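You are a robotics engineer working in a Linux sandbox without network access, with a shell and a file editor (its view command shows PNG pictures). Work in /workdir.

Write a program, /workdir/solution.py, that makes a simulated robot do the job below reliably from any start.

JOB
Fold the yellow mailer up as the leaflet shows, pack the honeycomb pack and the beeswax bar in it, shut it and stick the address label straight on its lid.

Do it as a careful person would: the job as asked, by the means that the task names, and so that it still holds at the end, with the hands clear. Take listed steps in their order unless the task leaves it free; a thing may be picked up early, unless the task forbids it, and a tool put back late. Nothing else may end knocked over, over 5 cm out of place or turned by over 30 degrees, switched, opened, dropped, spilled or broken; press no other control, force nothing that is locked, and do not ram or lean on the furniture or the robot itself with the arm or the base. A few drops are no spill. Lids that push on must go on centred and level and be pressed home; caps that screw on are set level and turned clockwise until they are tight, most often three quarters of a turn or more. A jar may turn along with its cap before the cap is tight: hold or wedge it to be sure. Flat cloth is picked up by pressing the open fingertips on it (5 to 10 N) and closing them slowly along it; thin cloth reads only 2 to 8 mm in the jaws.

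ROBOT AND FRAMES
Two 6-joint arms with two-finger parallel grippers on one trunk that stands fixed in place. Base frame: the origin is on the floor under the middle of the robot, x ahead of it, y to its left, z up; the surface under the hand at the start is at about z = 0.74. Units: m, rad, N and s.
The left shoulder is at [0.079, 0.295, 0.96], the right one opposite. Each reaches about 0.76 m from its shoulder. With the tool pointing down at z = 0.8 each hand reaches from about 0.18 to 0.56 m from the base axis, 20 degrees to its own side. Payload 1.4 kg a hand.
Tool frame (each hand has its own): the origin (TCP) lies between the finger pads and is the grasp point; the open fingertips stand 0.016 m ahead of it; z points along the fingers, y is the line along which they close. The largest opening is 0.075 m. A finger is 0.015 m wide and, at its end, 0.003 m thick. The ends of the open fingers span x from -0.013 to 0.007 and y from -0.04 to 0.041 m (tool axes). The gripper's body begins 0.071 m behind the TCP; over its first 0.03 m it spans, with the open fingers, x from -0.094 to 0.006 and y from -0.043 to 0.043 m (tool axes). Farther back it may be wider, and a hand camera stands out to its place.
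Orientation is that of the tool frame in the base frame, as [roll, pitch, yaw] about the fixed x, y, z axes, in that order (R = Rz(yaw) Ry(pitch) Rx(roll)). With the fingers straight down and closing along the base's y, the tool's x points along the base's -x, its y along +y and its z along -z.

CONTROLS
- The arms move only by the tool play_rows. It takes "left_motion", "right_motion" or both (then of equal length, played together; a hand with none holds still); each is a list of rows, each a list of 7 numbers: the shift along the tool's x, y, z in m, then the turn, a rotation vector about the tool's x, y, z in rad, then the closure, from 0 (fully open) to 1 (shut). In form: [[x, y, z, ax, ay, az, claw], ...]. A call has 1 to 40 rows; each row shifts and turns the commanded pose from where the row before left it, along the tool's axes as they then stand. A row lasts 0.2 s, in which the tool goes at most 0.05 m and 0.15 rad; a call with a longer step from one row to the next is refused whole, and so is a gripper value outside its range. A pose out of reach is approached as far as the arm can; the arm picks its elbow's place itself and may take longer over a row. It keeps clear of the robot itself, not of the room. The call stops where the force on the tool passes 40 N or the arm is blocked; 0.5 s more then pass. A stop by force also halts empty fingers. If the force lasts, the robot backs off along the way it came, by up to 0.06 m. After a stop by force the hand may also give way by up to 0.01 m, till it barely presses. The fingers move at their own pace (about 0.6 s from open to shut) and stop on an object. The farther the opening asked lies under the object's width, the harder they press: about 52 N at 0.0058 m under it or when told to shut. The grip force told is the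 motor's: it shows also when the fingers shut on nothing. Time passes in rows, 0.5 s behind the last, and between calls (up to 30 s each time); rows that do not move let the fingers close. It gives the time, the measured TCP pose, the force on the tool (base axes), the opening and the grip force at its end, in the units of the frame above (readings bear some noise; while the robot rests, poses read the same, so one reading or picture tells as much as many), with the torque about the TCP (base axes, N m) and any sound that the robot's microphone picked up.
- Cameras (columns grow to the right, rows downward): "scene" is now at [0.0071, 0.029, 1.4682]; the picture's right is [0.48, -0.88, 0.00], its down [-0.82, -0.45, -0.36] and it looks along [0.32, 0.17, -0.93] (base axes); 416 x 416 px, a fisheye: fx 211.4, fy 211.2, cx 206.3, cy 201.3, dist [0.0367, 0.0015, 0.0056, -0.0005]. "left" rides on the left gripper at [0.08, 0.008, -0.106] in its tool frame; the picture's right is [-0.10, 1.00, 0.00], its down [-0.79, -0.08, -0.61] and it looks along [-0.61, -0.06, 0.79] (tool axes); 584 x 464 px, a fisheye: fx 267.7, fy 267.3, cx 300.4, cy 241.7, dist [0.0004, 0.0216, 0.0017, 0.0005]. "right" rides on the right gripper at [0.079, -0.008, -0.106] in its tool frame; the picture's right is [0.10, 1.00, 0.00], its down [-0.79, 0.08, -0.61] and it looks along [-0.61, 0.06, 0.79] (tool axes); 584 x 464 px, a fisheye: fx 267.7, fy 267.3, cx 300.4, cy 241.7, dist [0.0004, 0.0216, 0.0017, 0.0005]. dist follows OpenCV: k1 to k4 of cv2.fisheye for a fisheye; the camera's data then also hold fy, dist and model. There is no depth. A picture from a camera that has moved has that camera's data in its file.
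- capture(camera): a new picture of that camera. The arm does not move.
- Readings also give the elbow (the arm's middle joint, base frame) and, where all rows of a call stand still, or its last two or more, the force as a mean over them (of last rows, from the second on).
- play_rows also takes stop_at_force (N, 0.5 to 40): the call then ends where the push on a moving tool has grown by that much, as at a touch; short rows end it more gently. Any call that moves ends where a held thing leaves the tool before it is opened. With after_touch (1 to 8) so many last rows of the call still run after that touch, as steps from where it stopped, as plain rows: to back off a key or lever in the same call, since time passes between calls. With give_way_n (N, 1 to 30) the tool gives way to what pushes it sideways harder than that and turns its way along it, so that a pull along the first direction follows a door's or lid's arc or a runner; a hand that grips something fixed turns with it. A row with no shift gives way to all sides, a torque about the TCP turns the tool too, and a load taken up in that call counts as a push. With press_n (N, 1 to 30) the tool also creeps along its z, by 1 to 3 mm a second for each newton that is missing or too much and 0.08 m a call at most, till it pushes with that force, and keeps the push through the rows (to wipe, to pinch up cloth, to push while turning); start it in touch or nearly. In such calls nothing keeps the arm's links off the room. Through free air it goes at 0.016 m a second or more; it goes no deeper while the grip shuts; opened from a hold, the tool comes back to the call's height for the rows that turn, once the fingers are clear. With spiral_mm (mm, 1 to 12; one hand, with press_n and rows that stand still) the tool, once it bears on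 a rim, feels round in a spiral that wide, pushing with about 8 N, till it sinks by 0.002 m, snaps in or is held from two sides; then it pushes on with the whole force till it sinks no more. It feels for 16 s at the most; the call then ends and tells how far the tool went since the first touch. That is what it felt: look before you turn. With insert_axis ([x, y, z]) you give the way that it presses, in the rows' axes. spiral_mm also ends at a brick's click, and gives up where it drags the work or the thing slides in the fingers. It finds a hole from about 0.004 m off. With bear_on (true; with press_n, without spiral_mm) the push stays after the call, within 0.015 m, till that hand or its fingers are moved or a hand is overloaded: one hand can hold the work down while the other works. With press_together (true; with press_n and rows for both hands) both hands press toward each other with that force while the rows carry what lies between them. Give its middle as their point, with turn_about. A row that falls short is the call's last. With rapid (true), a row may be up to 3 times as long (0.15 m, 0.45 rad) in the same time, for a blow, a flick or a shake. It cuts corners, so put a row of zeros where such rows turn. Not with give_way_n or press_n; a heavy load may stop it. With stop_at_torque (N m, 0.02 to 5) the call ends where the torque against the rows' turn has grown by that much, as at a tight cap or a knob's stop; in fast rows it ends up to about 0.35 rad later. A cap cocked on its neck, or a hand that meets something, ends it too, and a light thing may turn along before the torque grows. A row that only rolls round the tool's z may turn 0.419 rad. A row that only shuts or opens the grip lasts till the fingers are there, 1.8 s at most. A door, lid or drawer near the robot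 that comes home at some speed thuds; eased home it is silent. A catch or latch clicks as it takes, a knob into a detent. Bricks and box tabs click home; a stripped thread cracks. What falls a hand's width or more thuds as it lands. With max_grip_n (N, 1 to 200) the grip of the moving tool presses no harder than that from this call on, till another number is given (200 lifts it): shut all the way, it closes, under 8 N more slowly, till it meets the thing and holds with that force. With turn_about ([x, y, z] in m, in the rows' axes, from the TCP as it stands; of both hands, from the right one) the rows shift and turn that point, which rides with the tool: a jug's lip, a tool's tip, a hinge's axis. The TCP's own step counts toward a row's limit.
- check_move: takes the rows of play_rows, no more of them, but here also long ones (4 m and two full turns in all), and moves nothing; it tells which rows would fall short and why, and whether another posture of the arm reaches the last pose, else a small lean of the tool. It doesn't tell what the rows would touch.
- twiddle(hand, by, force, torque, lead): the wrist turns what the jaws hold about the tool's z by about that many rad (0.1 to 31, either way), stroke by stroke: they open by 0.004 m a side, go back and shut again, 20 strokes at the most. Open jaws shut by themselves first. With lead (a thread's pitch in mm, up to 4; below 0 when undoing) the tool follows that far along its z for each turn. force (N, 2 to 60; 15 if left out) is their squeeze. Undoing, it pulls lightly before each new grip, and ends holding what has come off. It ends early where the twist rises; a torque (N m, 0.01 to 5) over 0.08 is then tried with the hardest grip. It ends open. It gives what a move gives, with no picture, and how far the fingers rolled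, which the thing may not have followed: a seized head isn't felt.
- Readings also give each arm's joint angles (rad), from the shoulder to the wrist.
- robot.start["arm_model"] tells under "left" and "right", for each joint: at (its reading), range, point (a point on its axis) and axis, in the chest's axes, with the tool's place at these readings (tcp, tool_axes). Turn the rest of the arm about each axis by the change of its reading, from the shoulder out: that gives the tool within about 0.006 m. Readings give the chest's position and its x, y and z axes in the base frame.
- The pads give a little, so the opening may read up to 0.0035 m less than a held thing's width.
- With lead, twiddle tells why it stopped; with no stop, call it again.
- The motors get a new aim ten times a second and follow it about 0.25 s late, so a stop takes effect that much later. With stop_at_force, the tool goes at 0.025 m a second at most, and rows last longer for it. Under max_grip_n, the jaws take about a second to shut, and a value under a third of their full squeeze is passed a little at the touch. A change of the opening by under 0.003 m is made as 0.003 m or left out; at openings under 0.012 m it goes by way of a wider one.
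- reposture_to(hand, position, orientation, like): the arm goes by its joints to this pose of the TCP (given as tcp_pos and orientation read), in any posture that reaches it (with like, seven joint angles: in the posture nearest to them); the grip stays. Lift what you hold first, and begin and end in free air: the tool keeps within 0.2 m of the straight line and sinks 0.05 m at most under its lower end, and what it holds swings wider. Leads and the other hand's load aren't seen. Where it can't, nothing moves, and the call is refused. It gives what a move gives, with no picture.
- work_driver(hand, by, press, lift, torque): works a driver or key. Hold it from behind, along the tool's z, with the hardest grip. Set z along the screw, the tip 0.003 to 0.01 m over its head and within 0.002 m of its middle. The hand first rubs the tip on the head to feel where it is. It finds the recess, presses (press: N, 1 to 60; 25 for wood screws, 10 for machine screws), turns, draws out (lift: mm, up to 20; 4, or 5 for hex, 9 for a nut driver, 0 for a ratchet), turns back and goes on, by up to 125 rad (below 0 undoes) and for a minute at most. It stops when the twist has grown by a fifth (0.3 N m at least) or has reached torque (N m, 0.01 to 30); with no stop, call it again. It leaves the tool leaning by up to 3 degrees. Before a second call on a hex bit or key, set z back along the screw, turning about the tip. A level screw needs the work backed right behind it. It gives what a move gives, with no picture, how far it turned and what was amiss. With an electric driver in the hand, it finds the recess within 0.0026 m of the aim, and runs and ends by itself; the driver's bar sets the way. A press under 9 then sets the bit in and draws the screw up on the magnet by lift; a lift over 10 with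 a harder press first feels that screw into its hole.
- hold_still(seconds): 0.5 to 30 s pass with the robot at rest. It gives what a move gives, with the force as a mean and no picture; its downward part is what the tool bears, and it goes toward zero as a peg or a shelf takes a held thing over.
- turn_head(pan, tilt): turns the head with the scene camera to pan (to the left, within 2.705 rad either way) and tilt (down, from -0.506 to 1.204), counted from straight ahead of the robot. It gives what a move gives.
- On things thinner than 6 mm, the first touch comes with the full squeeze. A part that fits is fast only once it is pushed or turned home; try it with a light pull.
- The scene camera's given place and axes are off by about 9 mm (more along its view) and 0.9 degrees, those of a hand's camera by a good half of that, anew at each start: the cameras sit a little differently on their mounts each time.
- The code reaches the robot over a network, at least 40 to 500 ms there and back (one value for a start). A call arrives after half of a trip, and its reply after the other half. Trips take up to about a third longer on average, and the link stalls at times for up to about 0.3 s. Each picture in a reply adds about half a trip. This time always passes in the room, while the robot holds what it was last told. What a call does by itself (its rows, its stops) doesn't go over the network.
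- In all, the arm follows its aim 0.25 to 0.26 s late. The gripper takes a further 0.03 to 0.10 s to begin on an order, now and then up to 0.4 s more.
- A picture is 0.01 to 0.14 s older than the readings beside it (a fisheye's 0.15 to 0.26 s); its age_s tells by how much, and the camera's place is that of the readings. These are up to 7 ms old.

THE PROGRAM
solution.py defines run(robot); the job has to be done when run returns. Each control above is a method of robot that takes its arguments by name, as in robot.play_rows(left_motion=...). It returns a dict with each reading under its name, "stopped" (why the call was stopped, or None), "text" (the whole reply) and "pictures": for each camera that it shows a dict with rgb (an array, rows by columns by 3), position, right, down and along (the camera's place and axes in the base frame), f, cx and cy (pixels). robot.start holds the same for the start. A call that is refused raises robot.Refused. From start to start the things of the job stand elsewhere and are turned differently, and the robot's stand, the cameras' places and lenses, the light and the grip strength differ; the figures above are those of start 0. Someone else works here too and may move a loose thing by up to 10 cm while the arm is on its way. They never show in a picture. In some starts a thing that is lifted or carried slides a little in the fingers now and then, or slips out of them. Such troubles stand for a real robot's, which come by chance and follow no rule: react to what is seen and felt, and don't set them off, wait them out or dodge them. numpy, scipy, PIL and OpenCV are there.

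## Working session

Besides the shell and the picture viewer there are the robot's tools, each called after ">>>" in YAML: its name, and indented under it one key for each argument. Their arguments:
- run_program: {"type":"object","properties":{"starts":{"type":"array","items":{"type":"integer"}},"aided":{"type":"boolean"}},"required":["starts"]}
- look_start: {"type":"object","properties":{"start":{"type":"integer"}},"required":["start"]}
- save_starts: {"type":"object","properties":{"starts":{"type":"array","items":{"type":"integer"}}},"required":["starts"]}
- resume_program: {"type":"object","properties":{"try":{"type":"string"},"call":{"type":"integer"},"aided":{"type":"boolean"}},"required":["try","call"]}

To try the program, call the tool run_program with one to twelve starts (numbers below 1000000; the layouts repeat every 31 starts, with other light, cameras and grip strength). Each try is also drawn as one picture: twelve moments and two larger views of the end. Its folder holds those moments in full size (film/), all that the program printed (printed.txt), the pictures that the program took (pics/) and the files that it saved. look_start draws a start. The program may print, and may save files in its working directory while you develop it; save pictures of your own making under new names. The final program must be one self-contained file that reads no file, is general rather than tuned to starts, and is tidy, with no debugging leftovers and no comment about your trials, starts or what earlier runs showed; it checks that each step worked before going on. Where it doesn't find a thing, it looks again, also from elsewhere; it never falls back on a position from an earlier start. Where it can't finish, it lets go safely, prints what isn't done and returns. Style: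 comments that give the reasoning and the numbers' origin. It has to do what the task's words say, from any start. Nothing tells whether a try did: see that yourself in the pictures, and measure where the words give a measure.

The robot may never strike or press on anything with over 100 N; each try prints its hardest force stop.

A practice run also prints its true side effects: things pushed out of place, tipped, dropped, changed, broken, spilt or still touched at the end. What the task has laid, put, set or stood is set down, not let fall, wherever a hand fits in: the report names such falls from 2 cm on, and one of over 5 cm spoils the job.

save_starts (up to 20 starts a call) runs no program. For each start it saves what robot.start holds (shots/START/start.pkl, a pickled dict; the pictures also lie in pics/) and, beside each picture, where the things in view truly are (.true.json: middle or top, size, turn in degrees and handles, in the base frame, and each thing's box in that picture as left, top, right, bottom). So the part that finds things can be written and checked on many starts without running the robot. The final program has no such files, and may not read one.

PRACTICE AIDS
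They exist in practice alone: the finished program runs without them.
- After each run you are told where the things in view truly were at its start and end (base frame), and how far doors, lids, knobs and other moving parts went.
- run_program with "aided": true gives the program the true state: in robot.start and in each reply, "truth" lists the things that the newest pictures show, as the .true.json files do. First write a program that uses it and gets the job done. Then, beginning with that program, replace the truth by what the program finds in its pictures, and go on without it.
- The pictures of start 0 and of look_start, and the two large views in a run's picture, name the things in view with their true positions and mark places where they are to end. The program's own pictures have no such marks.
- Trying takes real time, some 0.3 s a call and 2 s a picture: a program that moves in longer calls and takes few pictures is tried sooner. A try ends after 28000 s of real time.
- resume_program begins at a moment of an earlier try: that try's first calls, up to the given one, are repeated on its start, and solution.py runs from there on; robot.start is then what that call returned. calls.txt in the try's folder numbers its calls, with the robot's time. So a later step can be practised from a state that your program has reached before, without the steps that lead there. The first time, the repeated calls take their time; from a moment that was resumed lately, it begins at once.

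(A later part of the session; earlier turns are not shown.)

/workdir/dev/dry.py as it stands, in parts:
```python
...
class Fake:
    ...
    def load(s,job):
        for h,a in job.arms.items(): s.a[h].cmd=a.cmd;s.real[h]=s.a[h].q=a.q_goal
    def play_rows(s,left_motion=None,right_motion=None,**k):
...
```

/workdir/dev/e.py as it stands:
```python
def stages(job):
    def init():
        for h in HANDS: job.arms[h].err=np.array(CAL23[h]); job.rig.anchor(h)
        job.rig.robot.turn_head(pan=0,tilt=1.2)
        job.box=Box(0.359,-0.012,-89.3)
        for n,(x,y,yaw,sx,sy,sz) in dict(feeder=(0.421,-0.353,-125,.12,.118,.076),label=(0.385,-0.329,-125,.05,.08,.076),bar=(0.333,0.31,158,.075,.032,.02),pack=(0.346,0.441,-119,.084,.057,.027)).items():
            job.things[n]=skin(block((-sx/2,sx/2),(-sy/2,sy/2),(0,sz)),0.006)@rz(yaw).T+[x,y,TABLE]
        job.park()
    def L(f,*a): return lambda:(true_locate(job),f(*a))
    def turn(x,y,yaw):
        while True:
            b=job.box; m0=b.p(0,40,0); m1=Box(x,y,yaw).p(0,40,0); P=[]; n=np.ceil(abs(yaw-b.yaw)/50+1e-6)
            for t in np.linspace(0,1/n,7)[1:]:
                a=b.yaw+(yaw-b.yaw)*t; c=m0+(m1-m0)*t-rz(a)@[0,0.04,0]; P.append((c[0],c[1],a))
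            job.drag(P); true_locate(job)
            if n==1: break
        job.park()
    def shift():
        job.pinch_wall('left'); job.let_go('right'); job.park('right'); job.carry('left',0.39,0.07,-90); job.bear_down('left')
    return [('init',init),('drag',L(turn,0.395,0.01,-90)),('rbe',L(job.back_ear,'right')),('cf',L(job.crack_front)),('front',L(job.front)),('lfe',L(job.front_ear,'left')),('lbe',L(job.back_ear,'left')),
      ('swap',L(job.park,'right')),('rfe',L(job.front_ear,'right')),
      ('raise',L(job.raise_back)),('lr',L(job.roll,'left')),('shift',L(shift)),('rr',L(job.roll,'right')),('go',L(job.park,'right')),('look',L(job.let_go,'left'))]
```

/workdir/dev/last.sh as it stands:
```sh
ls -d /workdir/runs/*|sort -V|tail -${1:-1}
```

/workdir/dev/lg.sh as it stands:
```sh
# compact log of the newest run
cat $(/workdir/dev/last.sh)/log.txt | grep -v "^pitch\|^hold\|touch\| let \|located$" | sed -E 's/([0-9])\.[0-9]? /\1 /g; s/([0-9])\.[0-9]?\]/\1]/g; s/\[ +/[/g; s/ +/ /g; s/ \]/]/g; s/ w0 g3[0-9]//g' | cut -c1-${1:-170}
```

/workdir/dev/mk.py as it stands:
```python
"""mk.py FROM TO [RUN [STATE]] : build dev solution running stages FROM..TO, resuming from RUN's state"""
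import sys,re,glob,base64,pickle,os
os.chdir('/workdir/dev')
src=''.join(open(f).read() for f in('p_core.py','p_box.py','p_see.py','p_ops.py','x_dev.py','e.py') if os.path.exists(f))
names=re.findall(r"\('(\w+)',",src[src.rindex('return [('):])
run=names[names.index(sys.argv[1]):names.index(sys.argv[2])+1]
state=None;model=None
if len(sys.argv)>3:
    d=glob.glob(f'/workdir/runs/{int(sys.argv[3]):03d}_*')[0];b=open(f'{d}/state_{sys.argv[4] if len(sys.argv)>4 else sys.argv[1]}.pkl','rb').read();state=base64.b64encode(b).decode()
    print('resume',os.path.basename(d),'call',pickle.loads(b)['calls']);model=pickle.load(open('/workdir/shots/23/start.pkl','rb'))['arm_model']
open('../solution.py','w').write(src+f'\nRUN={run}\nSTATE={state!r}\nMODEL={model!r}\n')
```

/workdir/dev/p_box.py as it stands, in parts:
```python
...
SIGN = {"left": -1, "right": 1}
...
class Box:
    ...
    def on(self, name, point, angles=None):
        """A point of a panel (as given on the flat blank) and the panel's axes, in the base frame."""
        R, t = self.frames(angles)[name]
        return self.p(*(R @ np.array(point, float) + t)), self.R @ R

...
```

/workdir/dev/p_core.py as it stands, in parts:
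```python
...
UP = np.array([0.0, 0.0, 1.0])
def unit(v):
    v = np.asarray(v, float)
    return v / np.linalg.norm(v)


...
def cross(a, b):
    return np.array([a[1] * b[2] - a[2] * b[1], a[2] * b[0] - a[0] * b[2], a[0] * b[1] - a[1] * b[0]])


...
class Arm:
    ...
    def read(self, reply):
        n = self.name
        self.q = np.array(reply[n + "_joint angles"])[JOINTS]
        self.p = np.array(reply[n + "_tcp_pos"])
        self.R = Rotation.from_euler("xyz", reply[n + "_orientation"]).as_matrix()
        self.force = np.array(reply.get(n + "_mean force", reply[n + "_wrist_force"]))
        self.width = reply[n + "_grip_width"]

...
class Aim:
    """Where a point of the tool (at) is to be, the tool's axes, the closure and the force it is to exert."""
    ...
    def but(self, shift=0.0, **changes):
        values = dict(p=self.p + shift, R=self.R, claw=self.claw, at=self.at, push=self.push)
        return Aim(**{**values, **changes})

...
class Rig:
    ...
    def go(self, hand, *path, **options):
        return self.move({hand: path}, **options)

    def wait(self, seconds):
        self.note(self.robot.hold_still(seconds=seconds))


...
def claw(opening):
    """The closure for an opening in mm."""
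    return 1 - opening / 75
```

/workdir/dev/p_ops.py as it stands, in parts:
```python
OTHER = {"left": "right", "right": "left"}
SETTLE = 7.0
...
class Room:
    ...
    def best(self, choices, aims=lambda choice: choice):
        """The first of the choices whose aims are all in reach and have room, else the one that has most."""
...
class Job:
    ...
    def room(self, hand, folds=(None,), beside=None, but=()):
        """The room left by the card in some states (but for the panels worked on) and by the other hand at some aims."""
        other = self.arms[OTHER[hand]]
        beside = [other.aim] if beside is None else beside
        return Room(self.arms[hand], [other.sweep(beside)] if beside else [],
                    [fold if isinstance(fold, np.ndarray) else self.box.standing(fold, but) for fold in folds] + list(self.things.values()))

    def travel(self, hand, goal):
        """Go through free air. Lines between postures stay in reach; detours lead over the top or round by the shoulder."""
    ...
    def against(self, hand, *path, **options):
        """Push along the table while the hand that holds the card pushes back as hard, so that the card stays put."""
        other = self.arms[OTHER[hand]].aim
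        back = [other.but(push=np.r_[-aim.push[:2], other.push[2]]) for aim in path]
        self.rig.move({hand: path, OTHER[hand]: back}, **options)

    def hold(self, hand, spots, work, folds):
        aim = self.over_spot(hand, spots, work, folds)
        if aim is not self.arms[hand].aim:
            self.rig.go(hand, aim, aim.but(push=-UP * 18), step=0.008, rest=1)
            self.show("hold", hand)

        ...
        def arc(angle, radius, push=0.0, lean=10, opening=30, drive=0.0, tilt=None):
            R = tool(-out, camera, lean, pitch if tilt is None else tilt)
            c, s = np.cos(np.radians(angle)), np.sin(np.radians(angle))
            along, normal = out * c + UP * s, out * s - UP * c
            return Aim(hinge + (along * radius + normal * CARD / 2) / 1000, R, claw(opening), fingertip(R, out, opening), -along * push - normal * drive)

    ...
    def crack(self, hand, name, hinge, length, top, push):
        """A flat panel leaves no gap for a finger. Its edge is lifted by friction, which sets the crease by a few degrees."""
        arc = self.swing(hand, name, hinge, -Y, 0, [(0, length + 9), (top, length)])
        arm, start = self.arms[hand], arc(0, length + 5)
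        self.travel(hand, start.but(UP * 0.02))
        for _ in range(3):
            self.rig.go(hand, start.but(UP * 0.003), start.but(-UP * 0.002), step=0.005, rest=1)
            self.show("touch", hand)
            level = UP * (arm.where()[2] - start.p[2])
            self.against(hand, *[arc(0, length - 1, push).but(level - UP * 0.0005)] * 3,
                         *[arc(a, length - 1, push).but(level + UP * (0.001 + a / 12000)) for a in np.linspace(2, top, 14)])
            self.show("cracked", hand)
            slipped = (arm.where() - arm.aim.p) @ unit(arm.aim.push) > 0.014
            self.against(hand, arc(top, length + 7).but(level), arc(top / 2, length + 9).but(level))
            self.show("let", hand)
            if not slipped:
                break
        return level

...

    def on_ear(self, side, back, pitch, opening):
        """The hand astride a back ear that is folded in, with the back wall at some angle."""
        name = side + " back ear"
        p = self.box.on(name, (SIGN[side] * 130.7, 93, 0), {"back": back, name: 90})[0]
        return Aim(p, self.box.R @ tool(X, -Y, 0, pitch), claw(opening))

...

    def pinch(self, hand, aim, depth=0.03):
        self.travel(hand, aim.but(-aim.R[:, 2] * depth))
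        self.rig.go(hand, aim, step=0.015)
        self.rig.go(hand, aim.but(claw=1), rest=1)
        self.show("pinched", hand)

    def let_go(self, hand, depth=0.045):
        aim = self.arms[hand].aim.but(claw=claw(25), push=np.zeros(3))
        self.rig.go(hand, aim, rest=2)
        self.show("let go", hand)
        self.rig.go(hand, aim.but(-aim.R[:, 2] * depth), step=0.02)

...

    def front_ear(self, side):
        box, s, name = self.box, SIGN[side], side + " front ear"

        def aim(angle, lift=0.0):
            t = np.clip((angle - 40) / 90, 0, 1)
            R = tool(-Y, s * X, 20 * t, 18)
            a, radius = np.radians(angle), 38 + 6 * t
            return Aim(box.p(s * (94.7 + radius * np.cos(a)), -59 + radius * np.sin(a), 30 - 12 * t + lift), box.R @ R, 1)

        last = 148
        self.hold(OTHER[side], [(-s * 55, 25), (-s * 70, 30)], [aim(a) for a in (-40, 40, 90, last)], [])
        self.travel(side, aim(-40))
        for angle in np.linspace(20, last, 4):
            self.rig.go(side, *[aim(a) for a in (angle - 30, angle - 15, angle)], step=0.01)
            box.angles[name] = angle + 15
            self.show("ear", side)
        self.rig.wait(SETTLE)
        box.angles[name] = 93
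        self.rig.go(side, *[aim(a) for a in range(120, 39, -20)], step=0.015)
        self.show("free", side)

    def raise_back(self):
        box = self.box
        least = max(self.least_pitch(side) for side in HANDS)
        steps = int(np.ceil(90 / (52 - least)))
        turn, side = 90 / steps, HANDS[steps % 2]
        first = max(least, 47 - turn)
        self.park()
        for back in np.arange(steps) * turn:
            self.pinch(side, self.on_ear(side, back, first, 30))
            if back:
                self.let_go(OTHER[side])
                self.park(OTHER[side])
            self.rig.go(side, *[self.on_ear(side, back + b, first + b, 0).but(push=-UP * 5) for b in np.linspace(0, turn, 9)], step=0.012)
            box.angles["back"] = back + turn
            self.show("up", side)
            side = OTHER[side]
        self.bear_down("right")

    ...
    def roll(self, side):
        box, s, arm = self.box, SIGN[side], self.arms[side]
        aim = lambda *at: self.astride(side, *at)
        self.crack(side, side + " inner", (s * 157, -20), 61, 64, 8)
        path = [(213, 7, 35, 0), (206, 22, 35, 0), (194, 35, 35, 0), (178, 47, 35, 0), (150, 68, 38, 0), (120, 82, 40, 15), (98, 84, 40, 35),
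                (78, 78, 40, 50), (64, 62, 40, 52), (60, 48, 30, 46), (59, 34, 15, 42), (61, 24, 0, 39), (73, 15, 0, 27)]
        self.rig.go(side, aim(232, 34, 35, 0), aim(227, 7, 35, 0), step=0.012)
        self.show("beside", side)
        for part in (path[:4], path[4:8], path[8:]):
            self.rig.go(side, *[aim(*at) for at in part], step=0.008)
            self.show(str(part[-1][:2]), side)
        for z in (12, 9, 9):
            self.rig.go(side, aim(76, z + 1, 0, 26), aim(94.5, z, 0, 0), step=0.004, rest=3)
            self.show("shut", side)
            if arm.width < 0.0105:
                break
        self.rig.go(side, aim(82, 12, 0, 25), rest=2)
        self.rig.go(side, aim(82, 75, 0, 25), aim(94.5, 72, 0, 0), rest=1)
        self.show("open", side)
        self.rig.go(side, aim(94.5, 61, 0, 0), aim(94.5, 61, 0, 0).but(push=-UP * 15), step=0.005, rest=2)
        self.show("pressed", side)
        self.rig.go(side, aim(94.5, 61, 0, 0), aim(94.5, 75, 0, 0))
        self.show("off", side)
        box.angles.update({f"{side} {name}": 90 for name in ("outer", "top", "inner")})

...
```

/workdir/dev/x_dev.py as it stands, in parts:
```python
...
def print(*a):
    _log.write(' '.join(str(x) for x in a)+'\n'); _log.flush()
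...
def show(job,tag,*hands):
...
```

>>> resume_program:
  try: "032_start23"
  call: 41
  aided: true

```text
start 23: the program ran to its end; ended at 145 s after 21 calls; force stops 0; side effects: hp mailer is still touched; hp mailer left front ear is still touched; picture: runs/033_start23/film.png
truly, at the start (base frame, m): yellow mailer middle [0.359, -0.012, 0.741], turned -89.0 degrees; honeycomb pack middle [0.346, 0.441, 0.753], turned -119.0 degrees; yellow mailer inside top [0.363, -0.011, 0.743], turned -89.0 degrees; beeswax bar middle [0.333, 0.31, 0.75], turned 158.0 degrees; address label middle [0.385, -0.329, 0.815], turned -125.0 degrees; yellow mailer right outer wall middle [0.36, -0.139, 0.741], turned to -0.0 degrees (shut 90.0, open 0.0); yellow mailer right front ear middle [0.274, -0.133, 0.741], turned to -0.0 degrees (shut 90.0, open 0.0); yellow mailer right wall top middle [0.361, -0.171, 0.741], turned to 0.0 degrees (shut 90.0, open 0.0); yellow mailer front wall middle [0.271, -0.012, 0.741], turned to 0.0 degrees (shut 90.0, open 0.0); yellow mailer right inner wall middle [0.361, -0.203, 0.741], turned to 0.0 degrees (shut 90.0, open 0.0); yellow mailer right back ear middle [0.447, -0.132, 0.741], turned to 0.0 degrees (shut 90.0, open 0.0); yellow mailer back wall middle [0.447, -0.011, 0.741], turned to -0.0 degrees (shut 90.0, open 0.0); yellow mailer left inner wall middle [0.357, 0.18, 0.741], turned to 0.0 degrees (shut 90.0, open 0.0); yellow mailer left front ear middle [0.271, 0.109, 0.741], turned to -0.0 degrees (shut 90.0, open 0.0); yellow mailer left outer wall middle [0.358, 0.116, 0.741], turned to -0.0 degrees (shut 90.0, open 0.0); yellow mailer right lid wing middle [0.536, -0.118, 0.741], turned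 to 0.0 degrees (shut 90.0, open 0.0)
truly, at the end (base frame, m): yellow mailer middle [0.4, 0.01, 0.741], turned -92.0 degrees; honeycomb pack middle [0.346, 0.441, 0.753], turned -119.0 degrees; yellow mailer inside top [0.404, 0.01, 0.743], turned -92.0 degrees; beeswax bar middle [0.333, 0.31, 0.75], turned 158.0 degrees; address label middle [0.385, -0.329, 0.815], turned -125.0 degrees; yellow mailer left front ear middle [0.357, 0.132, 0.766], turned to 3.5 degrees (shut 90.0, open 0.0); yellow mailer left outer wall middle [0.404, 0.138, 0.741], turned to -0.0 degrees (shut 90.0, open 0.0); yellow mailer left wall top middle [0.405, 0.17, 0.742], turned to 0.9 degrees (shut 90.0, open 0.0); yellow mailer right back ear middle [0.484, -0.087, 0.768], turned to 89.7 degrees (shut 90.0, open 0.0); yellow mailer back wall middle [0.488, 0.008, 0.742], turned to 0.1 degrees (shut 90.0, open 0.0); yellow mailer front wall middle [0.352, 0.012, 0.768], turned to 112.6 degrees (shut 90.0, open 0.0); yellow mailer right outer wall middle [0.397, -0.117, 0.742], turned to 0.9 degrees (shut 90.0, open 0.0); yellow mailer left inner wall middle [0.406, 0.202, 0.742], turned to -0.0 degrees (shut 90.0, open 0.0); yellow mailer right front ear middle [0.343, -0.109, 0.769], turned to -12.2 degrees (shut 90.0, open 0.0); yellow mailer right wall top middle [0.396, -0.15, 0.742], turned to -0.0 degrees (shut 90.0, open 0.0); yellow mailer left back ear middle [0.49, 0.129, 0.742], turned to 0.1 degrees (shut 90.0, open 0.0)
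truly, parts that move: yellow mailer right outer wall turns from 90 (shut) to 0 (open) degrees: -0 at the start, -0 to 1.7 on the way, 0.9 at the end; yellow mailer right front ear turns from 90 (shut) to 0 (open) degrees: -0 at the start, -27.7 to -0 on the way, -12.2 at the end; yellow mailer right wall top turns from 90 (shut) to 0 (open) degrees: 0 at the start, 0 to 0 on the way, -0 at the end; yellow mailer front wall turns from 90 (shut) to 0 (open) degrees: 0 at the start, 0 to 146.3 on the way, 112.6 at the end; yellow mailer right inner wall turns from 90 (shut) to 0 (open) degrees: 0 at the start, 0 to 0 on the way, -0 at the end; yellow mailer right back ear turns from 90 (shut) to 0 (open) degrees: 0 at the start, 0 to 91.3 on the way, 89.7 at the end; yellow mailer back wall turns from 90 (shut) to 0 (open) degrees: -0 at the start, -0 to 0.7 on the way, 0.1 at the end; yellow mailer left inner wall turns from 90 (shut) to 0 (open) degrees: 0 at the start, 0 to 0 on the way, -0 at the end
```

```bash
cd /workdir/dev; ./lg.sh 260; python3 view.py $(./last.sh) "((90,5),(20,35))" 8 9 11 14
```

```text
== front 90 41 0
-1 located M(-2,2,-0)
2 hold r:[42 18 -1] lag[2 -3 -4] F[0 0 21]
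5 under l:[-62 -107 3] lag[-0 -0 -0] F[-2 -4 2]
6 raised l:[-62 -90 30] lag[-0 6 0] F[1 -2 -6] front=50
7 half l:[-64 -55 46] lag[-2 0 -0] F[-3 -8 -1] w29 g2 M(-1,2,-1) front=91 Lo=0
8 folded l:[-64 -21 28] lag[-2 -1 4] F[-2 -6 16] M(-1,2,-1) front=143 Lfe=-14 Rfe=-14
10 free l:[-63 -76 44] lag[-1 -0 -1] F[2 2 -2] M(-1,2,-1) front=86 Lfe=-12 Rfe=-12
== lfe 125 54 45
11 located M(-1,2,-1)
13 ear l:[-132 -52 29] lag[-1 -6 -0] F[-0 -5 0] front=102 Lfe=9
14 ear l:[-125 -47 27] lag[-12 -24 0] F[-4 -7 2] front=112 Lo=-2 Lt=2
15 ear l:[-96 -41 26] lag[-12 -23 5] F[-3 -7 3] M(1,1,-1) front=130 Lfe=0 Lo=-0
16 ear l:[-66 -49 21] lag[-8 -13 3] F[1 3 0] M(1,1,-1) front=127
18 free l:[-120 -42 29] lag[3 -8 -1] F[2 1 -0] M(1,3,-2) front=114 Lfe=3
FAILED [('left front ear', 3.2)]
```

View /workdir/v.png

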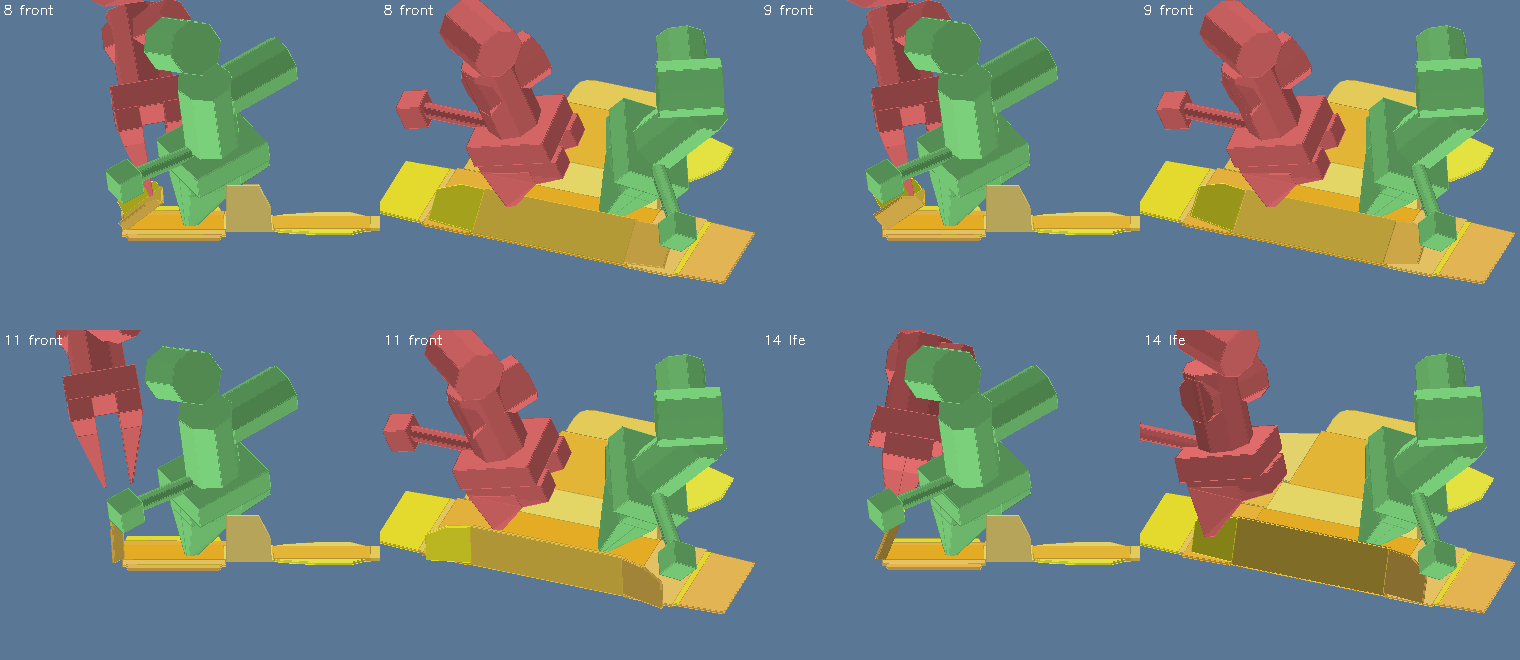

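```bash
cd /workdir/dev
python3 - <<'E'
s=open('p_ops.py').read()
a=s.index('    def front_ear(self, side):'); b=s.index('    def raise_back(self):')
new='''    def front_ear(self, side):
        """The ear stands in the air, so the hand pinches it and turns it with the wrist. The wall is held a little short
        of upright, which keeps the ear's lower edge off the floor."""
        box, s, name, last = self.box, SIGN[side], side + " front ear", 156

        def aim(angle, opening=0):
            p, R = box.on(name, (s * 130.7, -96, 0), {"front": 87, name: angle})
            x, z = R[:, 0] * -s, R[:, 1]
            return Aim(p, np.c_[x, cross(z, x), z], claw(opening))

        self.hold(OTHER[side], [(-s * 40, 22), (-s * 60, 22)], [aim(a, 30) for a in (-5, 40, 90, 125, last)], [{name: a} for a in (45, 90)])
        self.pinch(side, aim(-5, 35))
        for angles in ((-5, 60), (60, 120), (120, last)):
            self.rig.go(side, *[aim(a) for a in np.linspace(*angles, 5)], step=0.01, turn=0.14)
            self.show("ear", side)
        self.rig.wait(SETTLE)
        self.rig.go(side, *[aim(a) for a in np.linspace(last, 90, 6)], step=0.015, turn=0.14)
        box.angles[name] = 90
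        self.let_go(side, 0.03)

'''
s=s[:a]+new+s[b:]
open('p_ops.py','w').write(s)
E
python3 mk.py lfe look 33 && python3 dry.py 23; grep "hold\|tight\|pitch" /tmp/dry/log.txt
```

```text
resume 033_start23 call 54
out of reach left [326. 139. 808.] 0.0185 [ 24.9  12.6 128.8  36.3  92.6 117.4]
out of reach left [328. 139. 778.] 0.0184 [ 24.9  17.6 131.   29.   92.6 117.4]
out of reach left [328. 139. 778.] 0.0183 [ 24.9  17.6 131.   29.   92.6 117.4]
out of reach left [362. 122. 780.] 0.0183 [ 25.3  31.9 107.5  38.3  92.6  58. ]
out of reach right [ 333. -122.  808.] 0.018 [ 27.4  13.8 127.1  35.2  90.7 117.4]
out of reach right [ 334. -122.  778.] 0.0179 [ 27.4  18.8 129.2  28.1  90.7 117.4]
out of reach right [ 334. -122.  778.] 0.0178 [ 27.4  18.8 129.2  28.1  90.7 117.4]
out of reach right [ 368. -103.  780.] 0.0178 [ 27.7  33.  105.4  37.8  90.7  57.8]
lfe : r.table -0@0, r.right back ear 0@0, l.left front ear 0@16, hh 3@31, l.front 0@31
lbe : r.table -0@42, r.right back ear 0@42, l.left back ear 0@71
swap : r.right back ear 8@77
rfe : l.left back ear 6@92, r.right front ear 0@107, r.front 0@122
raise : l.left back ear 0@152, r.right back ear 0@164, r.right front ear 7@180
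lr : r.right front ear 7@181, r.right back ear 0@181, l.left front ear 0@225, l.left back ear 2@226
shift : r.right front ear 7@240, r.right back ear 0@240, l.left front ear 0@243, l.left outer 0@243, l.left top 0@243, l.left inner 0@243
rr : l.left front ear 0@261, l.left outer 0@261, l.left top 0@261, l.left inner 0@261, r.right front ear 0@305, r.right back ear 1@306, hh 24@303
go : l.left front ear 0@320, l.left outer 0@320, l.left top 0@320, l.left inner 0@320
look : l.left outer 6@326, l.left top 7@329, l.left inner 7@326
time 211 calls 84
pitch left back ear 10
pitch left back ear 0
hold 1.0 [-40.   22.    2.6] [ 0.1 -0.7 -0.8] [-0.8  0.4 -0.4]
pitch left inner 21
pitch right inner 21
```

```bash
cd /workdir/dev; python3 - <<'E'
import pickle,numpy as np
np.set_printoptions(precision=3,suppress=True)
st=pickle.load(open('/workdir/runs/033_start23/state_lfe.pkl','rb'))
a=st['arms']['right']; print(a['q'],a['q_goal'],a['aim']['p'],a['aim']['push'],a['p'])
R=pickle.load(open('/tmp/dry/rec.pkl','rb'))['rec']
for i in (0,1,2,31): print(R[i]['q']['right'],R[i]['w'])
E
python3 view.py /tmp/dry "((90,5),(20,35))" 0 31
```

```text
[0.433 0.775 1.852 0.049 0.983 0.045] [0.431 0.765 1.85  0.046 0.98  0.047] [ 0.418 -0.03   0.743] [  0.   0. -18.] [ 0.414 -0.033  0.757]
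[0.431 0.765 1.85  0.046 0.98  0.047] {'left': np.float64(0.03), 'right': 0.075}
[0.431 0.765 1.85  0.046 0.98  0.047] {'left': np.float64(0.03), 'right': 0.075}
[0.431 0.765 1.85  0.046 0.98  0.047] {'left': np.float64(0.03), 'right': 0.075}
[0.431 0.765 1.85  0.046 0.98  0.047] {'left': np.float64(0.0), 'right': 0.075}
```

View /workdir/v.png

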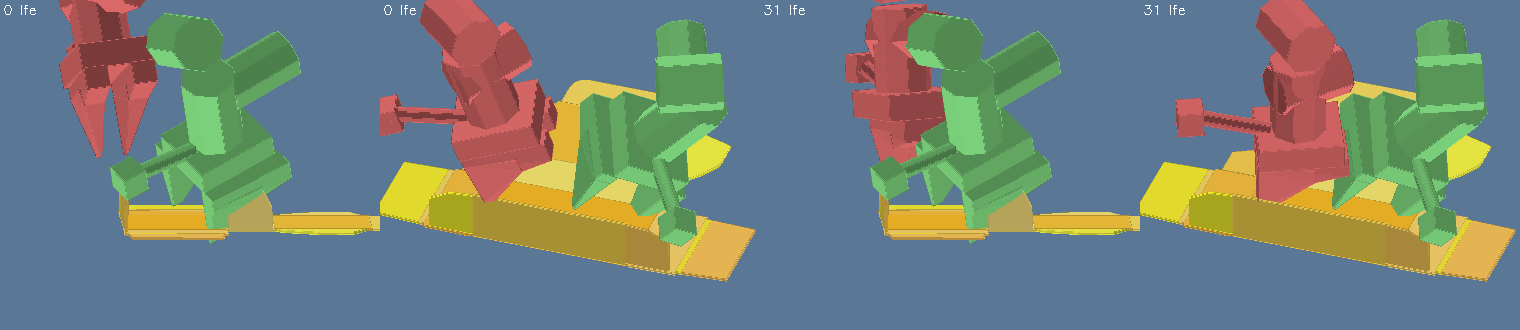

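```bash
cd /workdir/dev; python3 - <<'E'
s=open('dry.py').read()
s=s.replace("s.real[h]=s.a[h].q=a.q_goal","s.real[h]=s.a[h].q=a.q_goal;s.w[h]=0.075*(1-a.aim.claw)")
open('dry.py','w').write(s)
s=open('p_ops.py').read()
s=s.replace('''        self.hold(OTHER[side], [(-s * 40, 22), (-s * 60, 22)], [aim(a, 30) for a in (-5, 40, 90, 125, last)], [{name: a} for a in (45, 90)])
        self.pinch(side, aim(-5, 35))
        for angles in ((-5, 60), (60, 120), (120, last)):
''','''        # the wrist's range may not reach back to the ear's angle; the closing jaws then turn the ear the first bit
        astride = lambda angle: aim(angle, 45).but(p=aim(-3).p)
        first = self.room(side, beside=[], but=[name, "front"]).best(range(-3, 40, 3), lambda a: [astride(a)])
        self.hold(OTHER[side], [(-s * 40, 22), (-s * 60, 22)], [astride(first)] + [aim(a, 15) for a in (45, 90, 125, last)], [{name: a} for a in (45, 90)])
        self.pinch(side, astride(first), shut=aim(first))
        for angles in ((first, 60), (60, 120), (120, last)):
''')
s=s.replace('''    def pinch(self, hand, aim, depth=0.03):''','''    def pinch(self, hand, aim, depth=0.03, shut=None):''')
s=s.replace('''        self.rig.go(hand, aim.but(claw=1), rest=1)
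        self.show("pinched", hand)''','''        self.rig.go(hand, shut or aim.but(claw=1), rest=1)
        self.show("pinched", hand)''')
open('p_ops.py','w').write(s)
E
python3 mk.py lfe look 33 && python3 dry.py 23 | head -7; grep "hold\|tight\|pitch" /tmp/dry/log.txt
```

```text
resume 033_start23 call 54
lfe : r.right back ear 8@0, l.left front ear 0@14, l.front 0@29, hh 9@30
lbe : r.right back ear 8@40, l.left back ear 0@69
swap : r.right back ear 8@75
rfe : l.left back ear 6@90, r.right front ear 0@103, r.front 0@118
raise : l.left back ear 0@148, r.right back ear 0@160, r.right front ear 7@176
lr : r.right front ear 7@177, r.right back ear 0@177, l.left front ear 0@221, l.left back ear 2@222
shift : r.right front ear 7@236, r.right back ear 0@236, l.left front ear 0@239, l.left outer 0@239, l.left top 0@239, l.left inner 0@239
pitch left back ear 10
pitch left back ear 0
hold 1.0 [-40.   22.    2.6] [ 0.1 -0.7 -0.8] [-0.8  0.4 -0.4]
pitch left inner 21
pitch right inner 21Exception ignored on flushing sys.stdout:
BrokenPipeError: [Errno 32] Broken pipe
```

```bash
cd /workdir/dev; sed -i 's/\[aim(a, 15) for a in (45, 90, 125, last)\]/[aim(a, 15) for a in np.linspace(30, last, 13)]/' p_ops.py; python3 mk.py lfe look 33 && python3 dry.py 23 2>&1| head -4; grep "hold\|tight\|pitch" /tmp/dry/log.txt
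```

```text
resume 033_start23 call 54
lfe : r.right back ear 8@0, l.left front ear 0@14, l.front 0@29, hh 9@30
lbe : r.right back ear 8@40, l.left back ear 0@69
swap : r.right back ear 8@75
rfe : l.left back ear 6@90, r.right front ear 0@103, r.front 0@118
pitch left back ear 10
pitch left back ear 0
hold 0.93 [-40.   22.    2.6] [ 0.1 -0.7 -0.8] [-0.8  0.4 -0.4]
pitch left inner 21
pitch right inner 21
```

```bash
cd /workdir/dev; python3 - <<'E'
s=open('dry.py').read()
s=s.replace("s.w[h]=0.075*(1-a.aim.claw)","s.w[h]=0.075*(1-a.aim.claw);s.r.update({h+'_joint angles':list(np.insert(a.q_goal,2,0)),h+'_grip_width':s.w[h]})")
open('dry.py','w').write(s)
E
python3 dry.py 23 2>&1| head -4
```

```text
lfe : r.right back ear 8@0, l.left front ear 0@14, l.front 0@29
lbe : r.right back ear 8@40, l.left back ear 0@69
swap : r.right back ear 8@75
rfe : l.left back ear 6@90, r.right front ear 0@103, r.front 0@118
```

>>> resume_program:
  try: "033_start23"
  call: 54
  aided: true

```text
start 23: the program ran to its end; ended at 294 s after 70 calls; force stops 0; side effects: hp mailer right back ear is still touched; picture: runs/034_start23/film.png
truly, at the start (base frame, m): yellow mailer middle [0.359, -0.012, 0.741], turned -89.0 degrees; honeycomb pack middle [0.346, 0.441, 0.753], turned -119.0 degrees; yellow mailer inside top [0.363, -0.011, 0.743], turned -89.0 degrees; beeswax bar middle [0.333, 0.31, 0.75], turned 158.0 degrees; address label middle [0.385, -0.329, 0.815], turned -125.0 degrees; yellow mailer right outer wall middle [0.36, -0.139, 0.741], turned to -0.0 degrees (shut 90.0, open 0.0); yellow mailer right front ear middle [0.274, -0.133, 0.741], turned to -0.0 degrees (shut 90.0, open 0.0); yellow mailer right wall top middle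 [0.361, -0.171, 0.741], turned to 0.0 degrees (shut 90.0, open 0.0); yellow mailer front wall middle [0.271, -0.012, 0.741], turned to 0.0 degrees (shut 90.0, open 0.0); yellow mailer right inner wall middle [0.361, -0.203, 0.741], turned to 0.0 degrees (shut 90.0, open 0.0); yellow mailer right back ear middle [0.447, -0.132, 0.741], turned to 0.0 degrees (shut 90.0, open 0.0); yellow mailer back wall middle [0.447, -0.011, 0.741], turned to -0.0 degrees (shut 90.0, open 0.0); yellow mailer left inner wall middle [0.357, 0.18, 0.741], turned to 0.0 degrees (shut 90.0, open 0.0); yellow mailer left front ear middle [0.271, 0.109, 0.741], turned to -0.0 degrees (shut 90.0, open 0.0); yellow mailer left outer wall middle [0.358, 0.116, 0.741], turned to -0.0 degrees (shut 90.0, open 0.0); yellow mailer right lid wing middle [0.536, -0.118, 0.741], turned to 0.0 degrees (shut 90.0, open 0.0)
truly, at the end (base frame, m): yellow mailer middle [0.392, -0.001, 0.742], turned -84.0 degrees; honeycomb pack middle [0.346, 0.441, 0.753], turned -119.0 degrees; yellow mailer inside top [0.396, -0.001, 0.744], turned -84.0 degrees; beeswax bar middle [0.333, 0.31, 0.75], turned 158.0 degrees; address label middle [0.385, -0.329, 0.815], turned -125.0 degrees; yellow mailer right back ear middle [0.433, -0.088, 0.77], turned to 99.7 degrees (shut 90.0, open 0.0); yellow mailer right front ear middle [0.366, -0.099, 0.773], turned to 90.4 degrees (shut 90.0, open 0.0); yellow mailer right outer wall middle [0.404, -0.128, 0.743], turned to 0.5 degrees (shut 90.0, open 0.0); yellow mailer left lid wing middle [0.439, 0.113, 0.858], turned to -1.3 degrees (shut 90.0, open 0.0); yellow mailer left front ear middle [0.345, 0.098, 0.771], turned to 72.1 degrees (shut 90.0, open 0.0);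 yellow mailer left back ear middle [0.415, 0.095, 0.768], turned to 92.6 degrees (shut 90.0, open 0.0); yellow mailer right wall top middle [0.408, -0.16, 0.744], turned to -0.0 degrees (shut 90.0, open 0.0); yellow mailer right lid wing middle [0.459, -0.103, 0.86], turned to 0.0 degrees (shut 90.0, open 0.0); yellow mailer left outer wall middle [0.379, 0.126, 0.742], turned to 0.6 degrees (shut 90.0, open 0.0); yellow mailer back wall middle [0.45, 0.005, 0.771], turned to 91.6 degrees (shut 90.0, open 0.0); yellow mailer left wall top middle [0.376, 0.158, 0.742], turned to -0.0 degrees (shut 90.0, open 0.0)
truly, parts that move: yellow mailer right outer wall turns from 90 (shut) to 0 (open) degrees: -0 at the start, -0 to 1 on the way, 0.5 at the end; yellow mailer right front ear turns from 90 (shut) to 0 (open) degrees: -0 at the start, -27.7 to 155.6 on the way, 90.4 at the end; yellow mailer right wall top turns from 90 (shut) to 0 (open) degrees: 0 at the start, 0 to 0 on the way, -0 at the end; yellow mailer front wall turns from 90 (shut) to 0 (open) degrees: 0 at the start, 0 to 146.3 on the way, 86.2 at the end; yellow mailer right inner wall turns from 90 (shut) to 0 (open) degrees: 0 at the start, 0 to 0 on the way, -0 at the end; yellow mailer right back ear turns from 90 (shut) to 0 (open) degrees: 0 at the start, 0 to 101 on the way, 99.7 at the end; yellow mailer back wall turns from 90 (shut) to 0 (open) degrees: -0 at the start, -0 to 91.7 on the way, 91.6 at the end; yellow mailer left inner wall turns from 90 (shut) to 0 (open) degrees: 0 at the start, -0.1 to 0 on the way, -0.1 at the end
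```

```bash
cd /workdir/dev; ./lg.sh 200
```

```text
== lfe 125 54 0
-1 located M(-1,2,-1)
2 pinched l:[-131 -59 39] lag[-0 -0 0] F[-1 -3 -0] w2 g50 Lfe=4
3 ear l:[-111 -30 40] lag[1 -1 0] F[-1 -3 0] w2 g50 Lfe=60
4 ear l:[-75 -31 41] lag[0 -1 1] F[0 -0 3] w2 g50 Lfe=120
5 ear l:[-60 -48 40] lag[1 -1 1] F[5 3 2] w2 g50 Lfe=156
== lbe 156 65 44
12 cracked l:[-133 82 37] lag[1 0 -4] F[-5 -4 0] w30 g2 Lbe=39
15 raised l:[-124 81 25] lag[3 -0 -2] F[-1 0 -1] Lbe=46
16 half l:[-94 81 42] lag[-3 -0 -0] F[-4 -7 1] Lbe=88
17 folded l:[-57 81 19] lag[-1 -0 0] F[-3 -4 2] Lbe=155
19 free l:[-108 80 41] lag[-0 -1 -2] F[2 4 0] Lbe=93
== swap 184 77 79
== rfe 190 80 85
24 hold l:[-44 19 -1] lag[-4 -2 -4] F[-0 1 21]
27 pinched r:[129 -57 37] lag[-0 -0 -0] F[0 -2 -0] w2 g50 Rfe=6
28 ear r:[112 -31 39] lag[-0 -1 -0] F[-1 1 1] w2 g50 Rfe=59
29 ear r:[77 -31 39] lag[1 -1 -0] F[-0 0 -0] w2 g50 Rfe=119
30 ear r:[62 -47 38] lag[1 -1 -0] F[-3 3 0] w2 g50 Rfe=155
== raise 229 93 138
40 pinched l:[-94 92 38] lag[0 -0 0] F[0 1 1] w2 g50 M(-1,-2,-1) Lbe=90
41 up l:[-93 56 50] lag[0 -0 -0] F[1 -1 9] w2 g50 M(-1,-2,-1) back=45
44 pinched r:[95 56 50] lag[0 -1 -0] F[2 -4 0] w2 g51 M(-1,-2,-1)
48 up r:[95 21 34] lag[0 -1 -0] F[0 -2 9] w2 g50 M(-1,-2,-0) back=90
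49 bear r:[92 21 32] lag[-2 -2 -2] F[2 -1 11] w2 g49 Rbe=92
== lr 260 109 179
52 cracked l:[-179 -30 56] lag[5 -10 -4] F[-2 0 -1] M(-3,-18,12) tilt1 Rbe=100
54 beside l:[-228 -14 6] lag[-1 -0 -0] F[-0 -1 1] M(-3,-18,11)
55 (178, 47) l:[-178 -13 46] lag[-0 0 -0] F[-1 1 -1] M(-3,-18,11)
56 (78, 78) l:[-78 -14 79] lag[0 -0 1] F[-2 -0 2] M(-4,-15,9) Lw=-2 Rbe=97
57 (73, 15) l:[-90 -19 11] lag[-17 -5 -3] F[-6 -0 1] w27 g4 M(16,-6,5) Lfe=68 Lbe=70 Rbe=100
 >> stopped in row 5 (left hand): the held thing left the tool; the commanded pose is now the measured one
stopped: stopped in row 5 (left hand): the held thing left the tool; the commanded pose is now the measured one []
59 shut l:[-101 -6 14] lag[0 0 0] F[-0 0 0] M(15,-5,6) tilt1 Lfe=60 Lbe=75
61 open l:[-95 -13 71] lag[-1 0 -0] F[0 0 -1] M(14,-4,5) Lfe=72 Lbe=93
62 pressed l:[-107 -41 46] lag[-13 -27 -15] F[-0 -0 1] M(13,-4,5)
63 off l:[-94 -14 73] lag[0 -0 -1] F[0 0 -2] M(13,-4,5)
FAILED [('left inner', -0.1)]
```

```bash
cd /workdir/dev
python3 - <<'E'
s=open('p_ops.py').read()
s=s.replace('''        self.crack(side, side + " inner", (s * 157, -20), 61, 64, 8)
        path =''','''        self.travel(side, aim(232, 34, 35, 0))
        path =''')
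s=s.replace('self.rig.go(side, aim(232, 34, 35, 0), aim(227, 7, 35, 0), step=0.012)','self.rig.go(side, aim(227, 7, 35, 0), step=0.012)')
s=s.replace('''    def on_ear(self, side''','''    def crack_side(self, side):
        self.crack(side, side + " inner", (SIGN[side] * 157, 8), 61, 52, 8)
        self.rig.go(side, self.arms[side].aim.but(UP * 0.02))

    def on_ear(self, side''')
open('p_ops.py','w').write(s)
e=open('e.py').read()
e=e.replace("('swap',L(job.park,'right')),('rfe',L(job.front_ear,'right')),","('lc',L(job.crack_side,'left')),('swap',L(job.park,'right')),('rfe',L(job.front_ear,'right')),('rc',L(job.crack_side,'right')),")
open('e.py','w').write(e)
E
python3 mk.py lc look 34 swap && python3 dry.py 23 2>&1; grep "hold\|tight\|pitch" /tmp/dry/log.txt
```

```text
resume 034_start23 call 77
lc : 
swap : 
rfe : l.left back ear 6@34, r.right front ear 2@47, r.front 4@62
rc : l.left back ear 6@73
raise : l.left back ear 0@110, r.right back ear 0@122, r.right front ear 7@136
lr : r.right front ear 7@139, r.right back ear 0@139, l.left front ear 0@166, l.left back ear 2@167
shift : r.right front ear 7@181, r.right back ear 0@181, l.left front ear 0@184, l.left outer 0@184, l.left top 0@184, l.left inner 0@184
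rr : l.left front ear 0@201, l.left outer 0@201, l.left top 0@201, l.left inner 0@201, r.right front ear 0@230, r.right back ear 1@231, hh 24@228
go : l.left front ear 0@245, l.left outer 0@245, l.left top 0@245, l.left inner 0@245
look : l.left outer 6@251, l.left top 7@254, l.left inner 7@251
time 158 calls 69
pitch left inner 0
hold 0.96 [-40.   22.    2.6] [ 0.1 -0.7 -0.8] [-0.8  0.4 -0.4]
pitch right inner 0
```

>>> resume_program:
  try: "034_start23"
  call: 77
  aided: true

```text
start 23: the program ran to its end; ended at 308 s after 55 calls; force stops 0; side effects: hp mailer right back ear is still touched; picture: runs/035_start23/film.png
truly, at the start (base frame, m): yellow mailer middle [0.359, -0.012, 0.741], turned -89.0 degrees; honeycomb pack middle [0.346, 0.441, 0.753], turned -119.0 degrees; yellow mailer inside top [0.363, -0.011, 0.743], turned -89.0 degrees; beeswax bar middle [0.333, 0.31, 0.75], turned 158.0 degrees; address label middle [0.385, -0.329, 0.815], turned -125.0 degrees; yellow mailer right outer wall middle [0.36, -0.139, 0.741], turned to -0.0 degrees (shut 90.0, open 0.0); yellow mailer right front ear middle [0.274, -0.133, 0.741], turned to -0.0 degrees (shut 90.0, open 0.0); yellow mailer right wall top middle [0.361, -0.171, 0.741], turned to 0.0 degrees (shut 90.0, open 0.0); yellow mailer front wall middle [0.271, -0.012, 0.741], turned to 0.0 degrees (shut 90.0, open 0.0); yellow mailer right inner wall middle [0.361, -0.203, 0.741], turned to 0.0 degrees (shut 90.0, open 0.0); yellow mailer right back ear middle [0.447, -0.132, 0.741], turned to 0.0 degrees (shut 90.0, open 0.0); yellow mailer back wall middle [0.447, -0.011, 0.741], turned to -0.0 degrees (shut 90.0, open 0.0); yellow mailer left inner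 wall middle [0.357, 0.18, 0.741], turned to 0.0 degrees (shut 90.0, open 0.0); yellow mailer left front ear middle [0.271, 0.109, 0.741], turned to -0.0 degrees (shut 90.0, open 0.0); yellow mailer left outer wall middle [0.358, 0.116, 0.741], turned to -0.0 degrees (shut 90.0, open 0.0); yellow mailer right lid wing middle [0.536, -0.118, 0.741], turned to 0.0 degrees (shut 90.0, open 0.0)
truly, at the end (base frame, m): yellow mailer middle [0.395, 0.011, 0.741], turned -90.0 degrees; honeycomb pack middle [0.346, 0.441, 0.753], turned -119.0 degrees; yellow mailer inside top [0.399, 0.011, 0.743], turned -90.0 degrees; beeswax bar middle [0.333, 0.31, 0.75], turned 158.0 degrees; yellow mailer right back ear middle [0.428, -0.083, 0.769], turned to 91.7 degrees (shut 90.0, open 0.0); yellow mailer right front ear middle [0.361, -0.084, 0.771], turned to 90.5 degrees (shut 90.0, open 0.0); yellow mailer right outer wall middle [0.396, -0.117, 0.742], turned to 0.1 degrees (shut 90.0, open 0.0); yellow mailer left front ear middle [0.359, 0.105, 0.771], turned to 91.1 degrees (shut 90.0, open 0.0); yellow mailer left back ear middle [0.427, 0.106, 0.769], turned to 89.6 degrees (shut 90.0, open 0.0); yellow mailer right wall top middle [0.396, -0.149, 0.742], turned to 10.0 degrees (shut 90.0, open 0.0); yellow mailer left lid wing middle [0.452, 0.12, 0.858], turned to 0.0 degrees (shut 90.0, open 0.0); yellow mailer right lid wing middle [0.454, -0.097, 0.858], turned to 0.0 degrees (shut 90.0, open 0.0); yellow mailer left outer wall middle [0.394, 0.138, 0.742], turned to 0.4 degrees (shut 90.0, open 0.0); yellow mailer right inner wall middle [0.396, -0.18, 0.75], turned to 4.1 degrees (shut 90.0, open 0.0); yellow mailer back wall middle [0.454, 0.011, 0.771],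 turned to 90.4 degrees (shut 90.0, open 0.0); yellow mailer left wall top middle [0.393, 0.171, 0.742], turned to -0.3 degrees (shut 90.0, open 0.0)
truly, parts that move: yellow mailer right outer wall turns from 90 (shut) to 0 (open) degrees: -0 at the start, -0 to 0.1 on the way, 0.1 at the end; yellow mailer right front ear turns from 90 (shut) to 0 (open) degrees: -0 at the start, -12.3 to 155.5 on the way, 90.5 at the end; yellow mailer right wall top turns from 90 (shut) to 0 (open) degrees: 0 at the start, 0 to 31.3 on the way, 10 at the end; yellow mailer front wall turns from 90 (shut) to 0 (open) degrees: 0 at the start, 0 to 87.5 on the way, 86.5 at the end; yellow mailer right inner wall turns from 90 (shut) to 0 (open) degrees: 0 at the start, 0 to 19.4 on the way, 4.1 at the end; yellow mailer right back ear turns from 90 (shut) to 0 (open) degrees: 0 at the start, 0 to 91.7 on the way, 91.7 at the end; yellow mailer back wall turns from 90 (shut) to 0 (open) degrees: -0 at the start, -0 to 90.4 on the way, 90.4 at the end; yellow mailer left inner wall turns from 90 (shut) to 0 (open) degrees: 0 at the start, -0.1 to 0 on the way, 0 at the end
```

```bash
cd /workdir/dev; cat $(./last.sh)/log.txt | grep -v "ear \|located$" | cut -c1-190
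```

```text
== lc 184.7 77 0
pitch left inner 0
1 touch l:[-224.3    8.     1.3] lag[-1.3 -0.   3.3] F[-1.   3.   8.9]
2 cracked l:[-180.6   12.4   48.7] lag[14.4  4.4 -5.7] F[-0.9  0.  -2.7]
3 let l:[-219.1    7.4   31.7] lag[ 1.4 -0.6 -0.4] F[-0.7 -3.4  0.7]
== swap 195.9 83 14
== rfe 201.2 86 21
hold 0.96 [-40.   22.    2.6] [ 0.1 -0.7 -0.8] [-0.8  0.4 -0.4]
8 hold l:[-43.7  19.4  -1.3] lag[-3.7 -2.6 -3.9] F[-1.1  0.4 21.7] w0.0 g38
11 pinched r:[129.3 -56.8  37.8] lag[-1.2  0.3 -0.6] F[ 1.4 -3.4  0.2] w2.2 g50 Rfe=6
17 let go r:[ 95.1 -26.   38.5] lag[ 0.4 -1.  -1.6] F[-1.5  2.3  0.5] Rfe=90
== rc 240.6 99 69
pitch right inner 0
20 touch r:[222.9   8.6   0.8] lag[-0.1  0.6  2.8] F[ 1.  -0.6  9.6]
21 cracked r:[195.1   8.1  49. ] lag[ 0.1  0.1 -4.9] F[ 5.2 -0.9  0.5] w30.6 g2 Rt=31 Ri=19
22 let r:[219.4   7.7  31.3] lag[-1.1 -0.3 -0.3] F[-0.6  0.3  1.7] Rt=10 Ri=4
== raise 252.0 105 83
29 pinched l:[-94.3  91.4  36.9] lag[ 0.4 -1.6 -0.4] F[1.3 2.8 0.3] w2.2 g50 M(-1,-2,-1) Lbe=89
30 up l:[-93.1  56.8  48.4] lag[ 1.6 -0.8 -2.4] F[1.2 2.6 5.7] w2.0 g50 M(-1,-2,-1) back=45
33 pinched r:[95.1 56.5 49.4] lag[ 0.4 -1.1 -1.4] F[-0.2  1.1  0.2] w2.2 g50 M(-1,-2,-1)
34 let go l:[-95.2  55.3  48.3] lag[-0.5 -2.2 -2.5] F[ 0.1  0.9 -1.1] M(-1,-2,-1)
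37 up r:[94.3 21.7 33.3] lag[-0.4 -1.3 -2. ] F[-0.8 -0.1  7.1] w2.2 g50 M(-1,-2,-1) back=90
== lr 282.6 121 118
38 located M(-1,-2,-0)
40 beside l:[-228.   -14.8    6.8] lag[-1.  -0.8 -0.2] F[-0.2 -0.1  1.7] w0.0 g38
41 (178, 47) l:[-177.4  -14.6   45.8] lag[ 0.6 -0.6 -1.2] F[-0.1  1.3 -2. ] w0.0 g38
42 (78, 78) l:[-77.7 -15.4  77.6] lag[ 0.3 -1.4 -0.4] F[-0.4 -0.9  1.6] Rbe=91
43 (73, 15) l:[-71.8 -14.8  15.3] lag[ 1.2 -0.8  0.3] F[ 1.3 -0.4  1.5]
44 shut l:[-92.8 -14.7  12.3] lag[ 1.7 -0.7  0.3] F[3.  0.9 3.6] w2.2 g50
46 open l:[-94.1 -14.1  70.8] lag[ 0.4 -0.1 -1.2] F[ 1.   0.1 -0.7] w0.0 g38
47 pressed l:[-108.1  -42.    45.3] lag[-13.6 -28.  -15.7] F[-0.2 -0.9  1.4] w0.0 g38
48 off l:[-93.5 -14.2  72.5] lag[ 1.  -0.2 -2.5] F[ 0.5  0.1 -1.6] w0.0 g38
FAILED [('left inner', 0.0)]
```

```bash
cd /workdir/dev; python3 - <<'E'
s=open('p_ops.py').read()
s=s.replace('''            self.against(hand, *[arc(0, length - 1, push).but(level - UP * 0.0005)] * 3,
                         *[arc(a,''','''            self.against(hand, *[arc(0, length - 1, push).but(level - UP * deep / 1000) for deep in (2.2, 2.0, 1.7, 1.4, 1.1)])
            self.show("pushed", hand)
            self.against(hand, arc(0, length - 1, push).but(level),
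                         *[arc(a,''')
s=s.replace("@ unit(arm.aim.push) > 0.014","@ unit(arm.aim.push) > 0.0085")
open('p_ops.py','w').write(s)
E
python3 mk.py lc look 34 swap
```

```text
resume 034_start23 call 77
```

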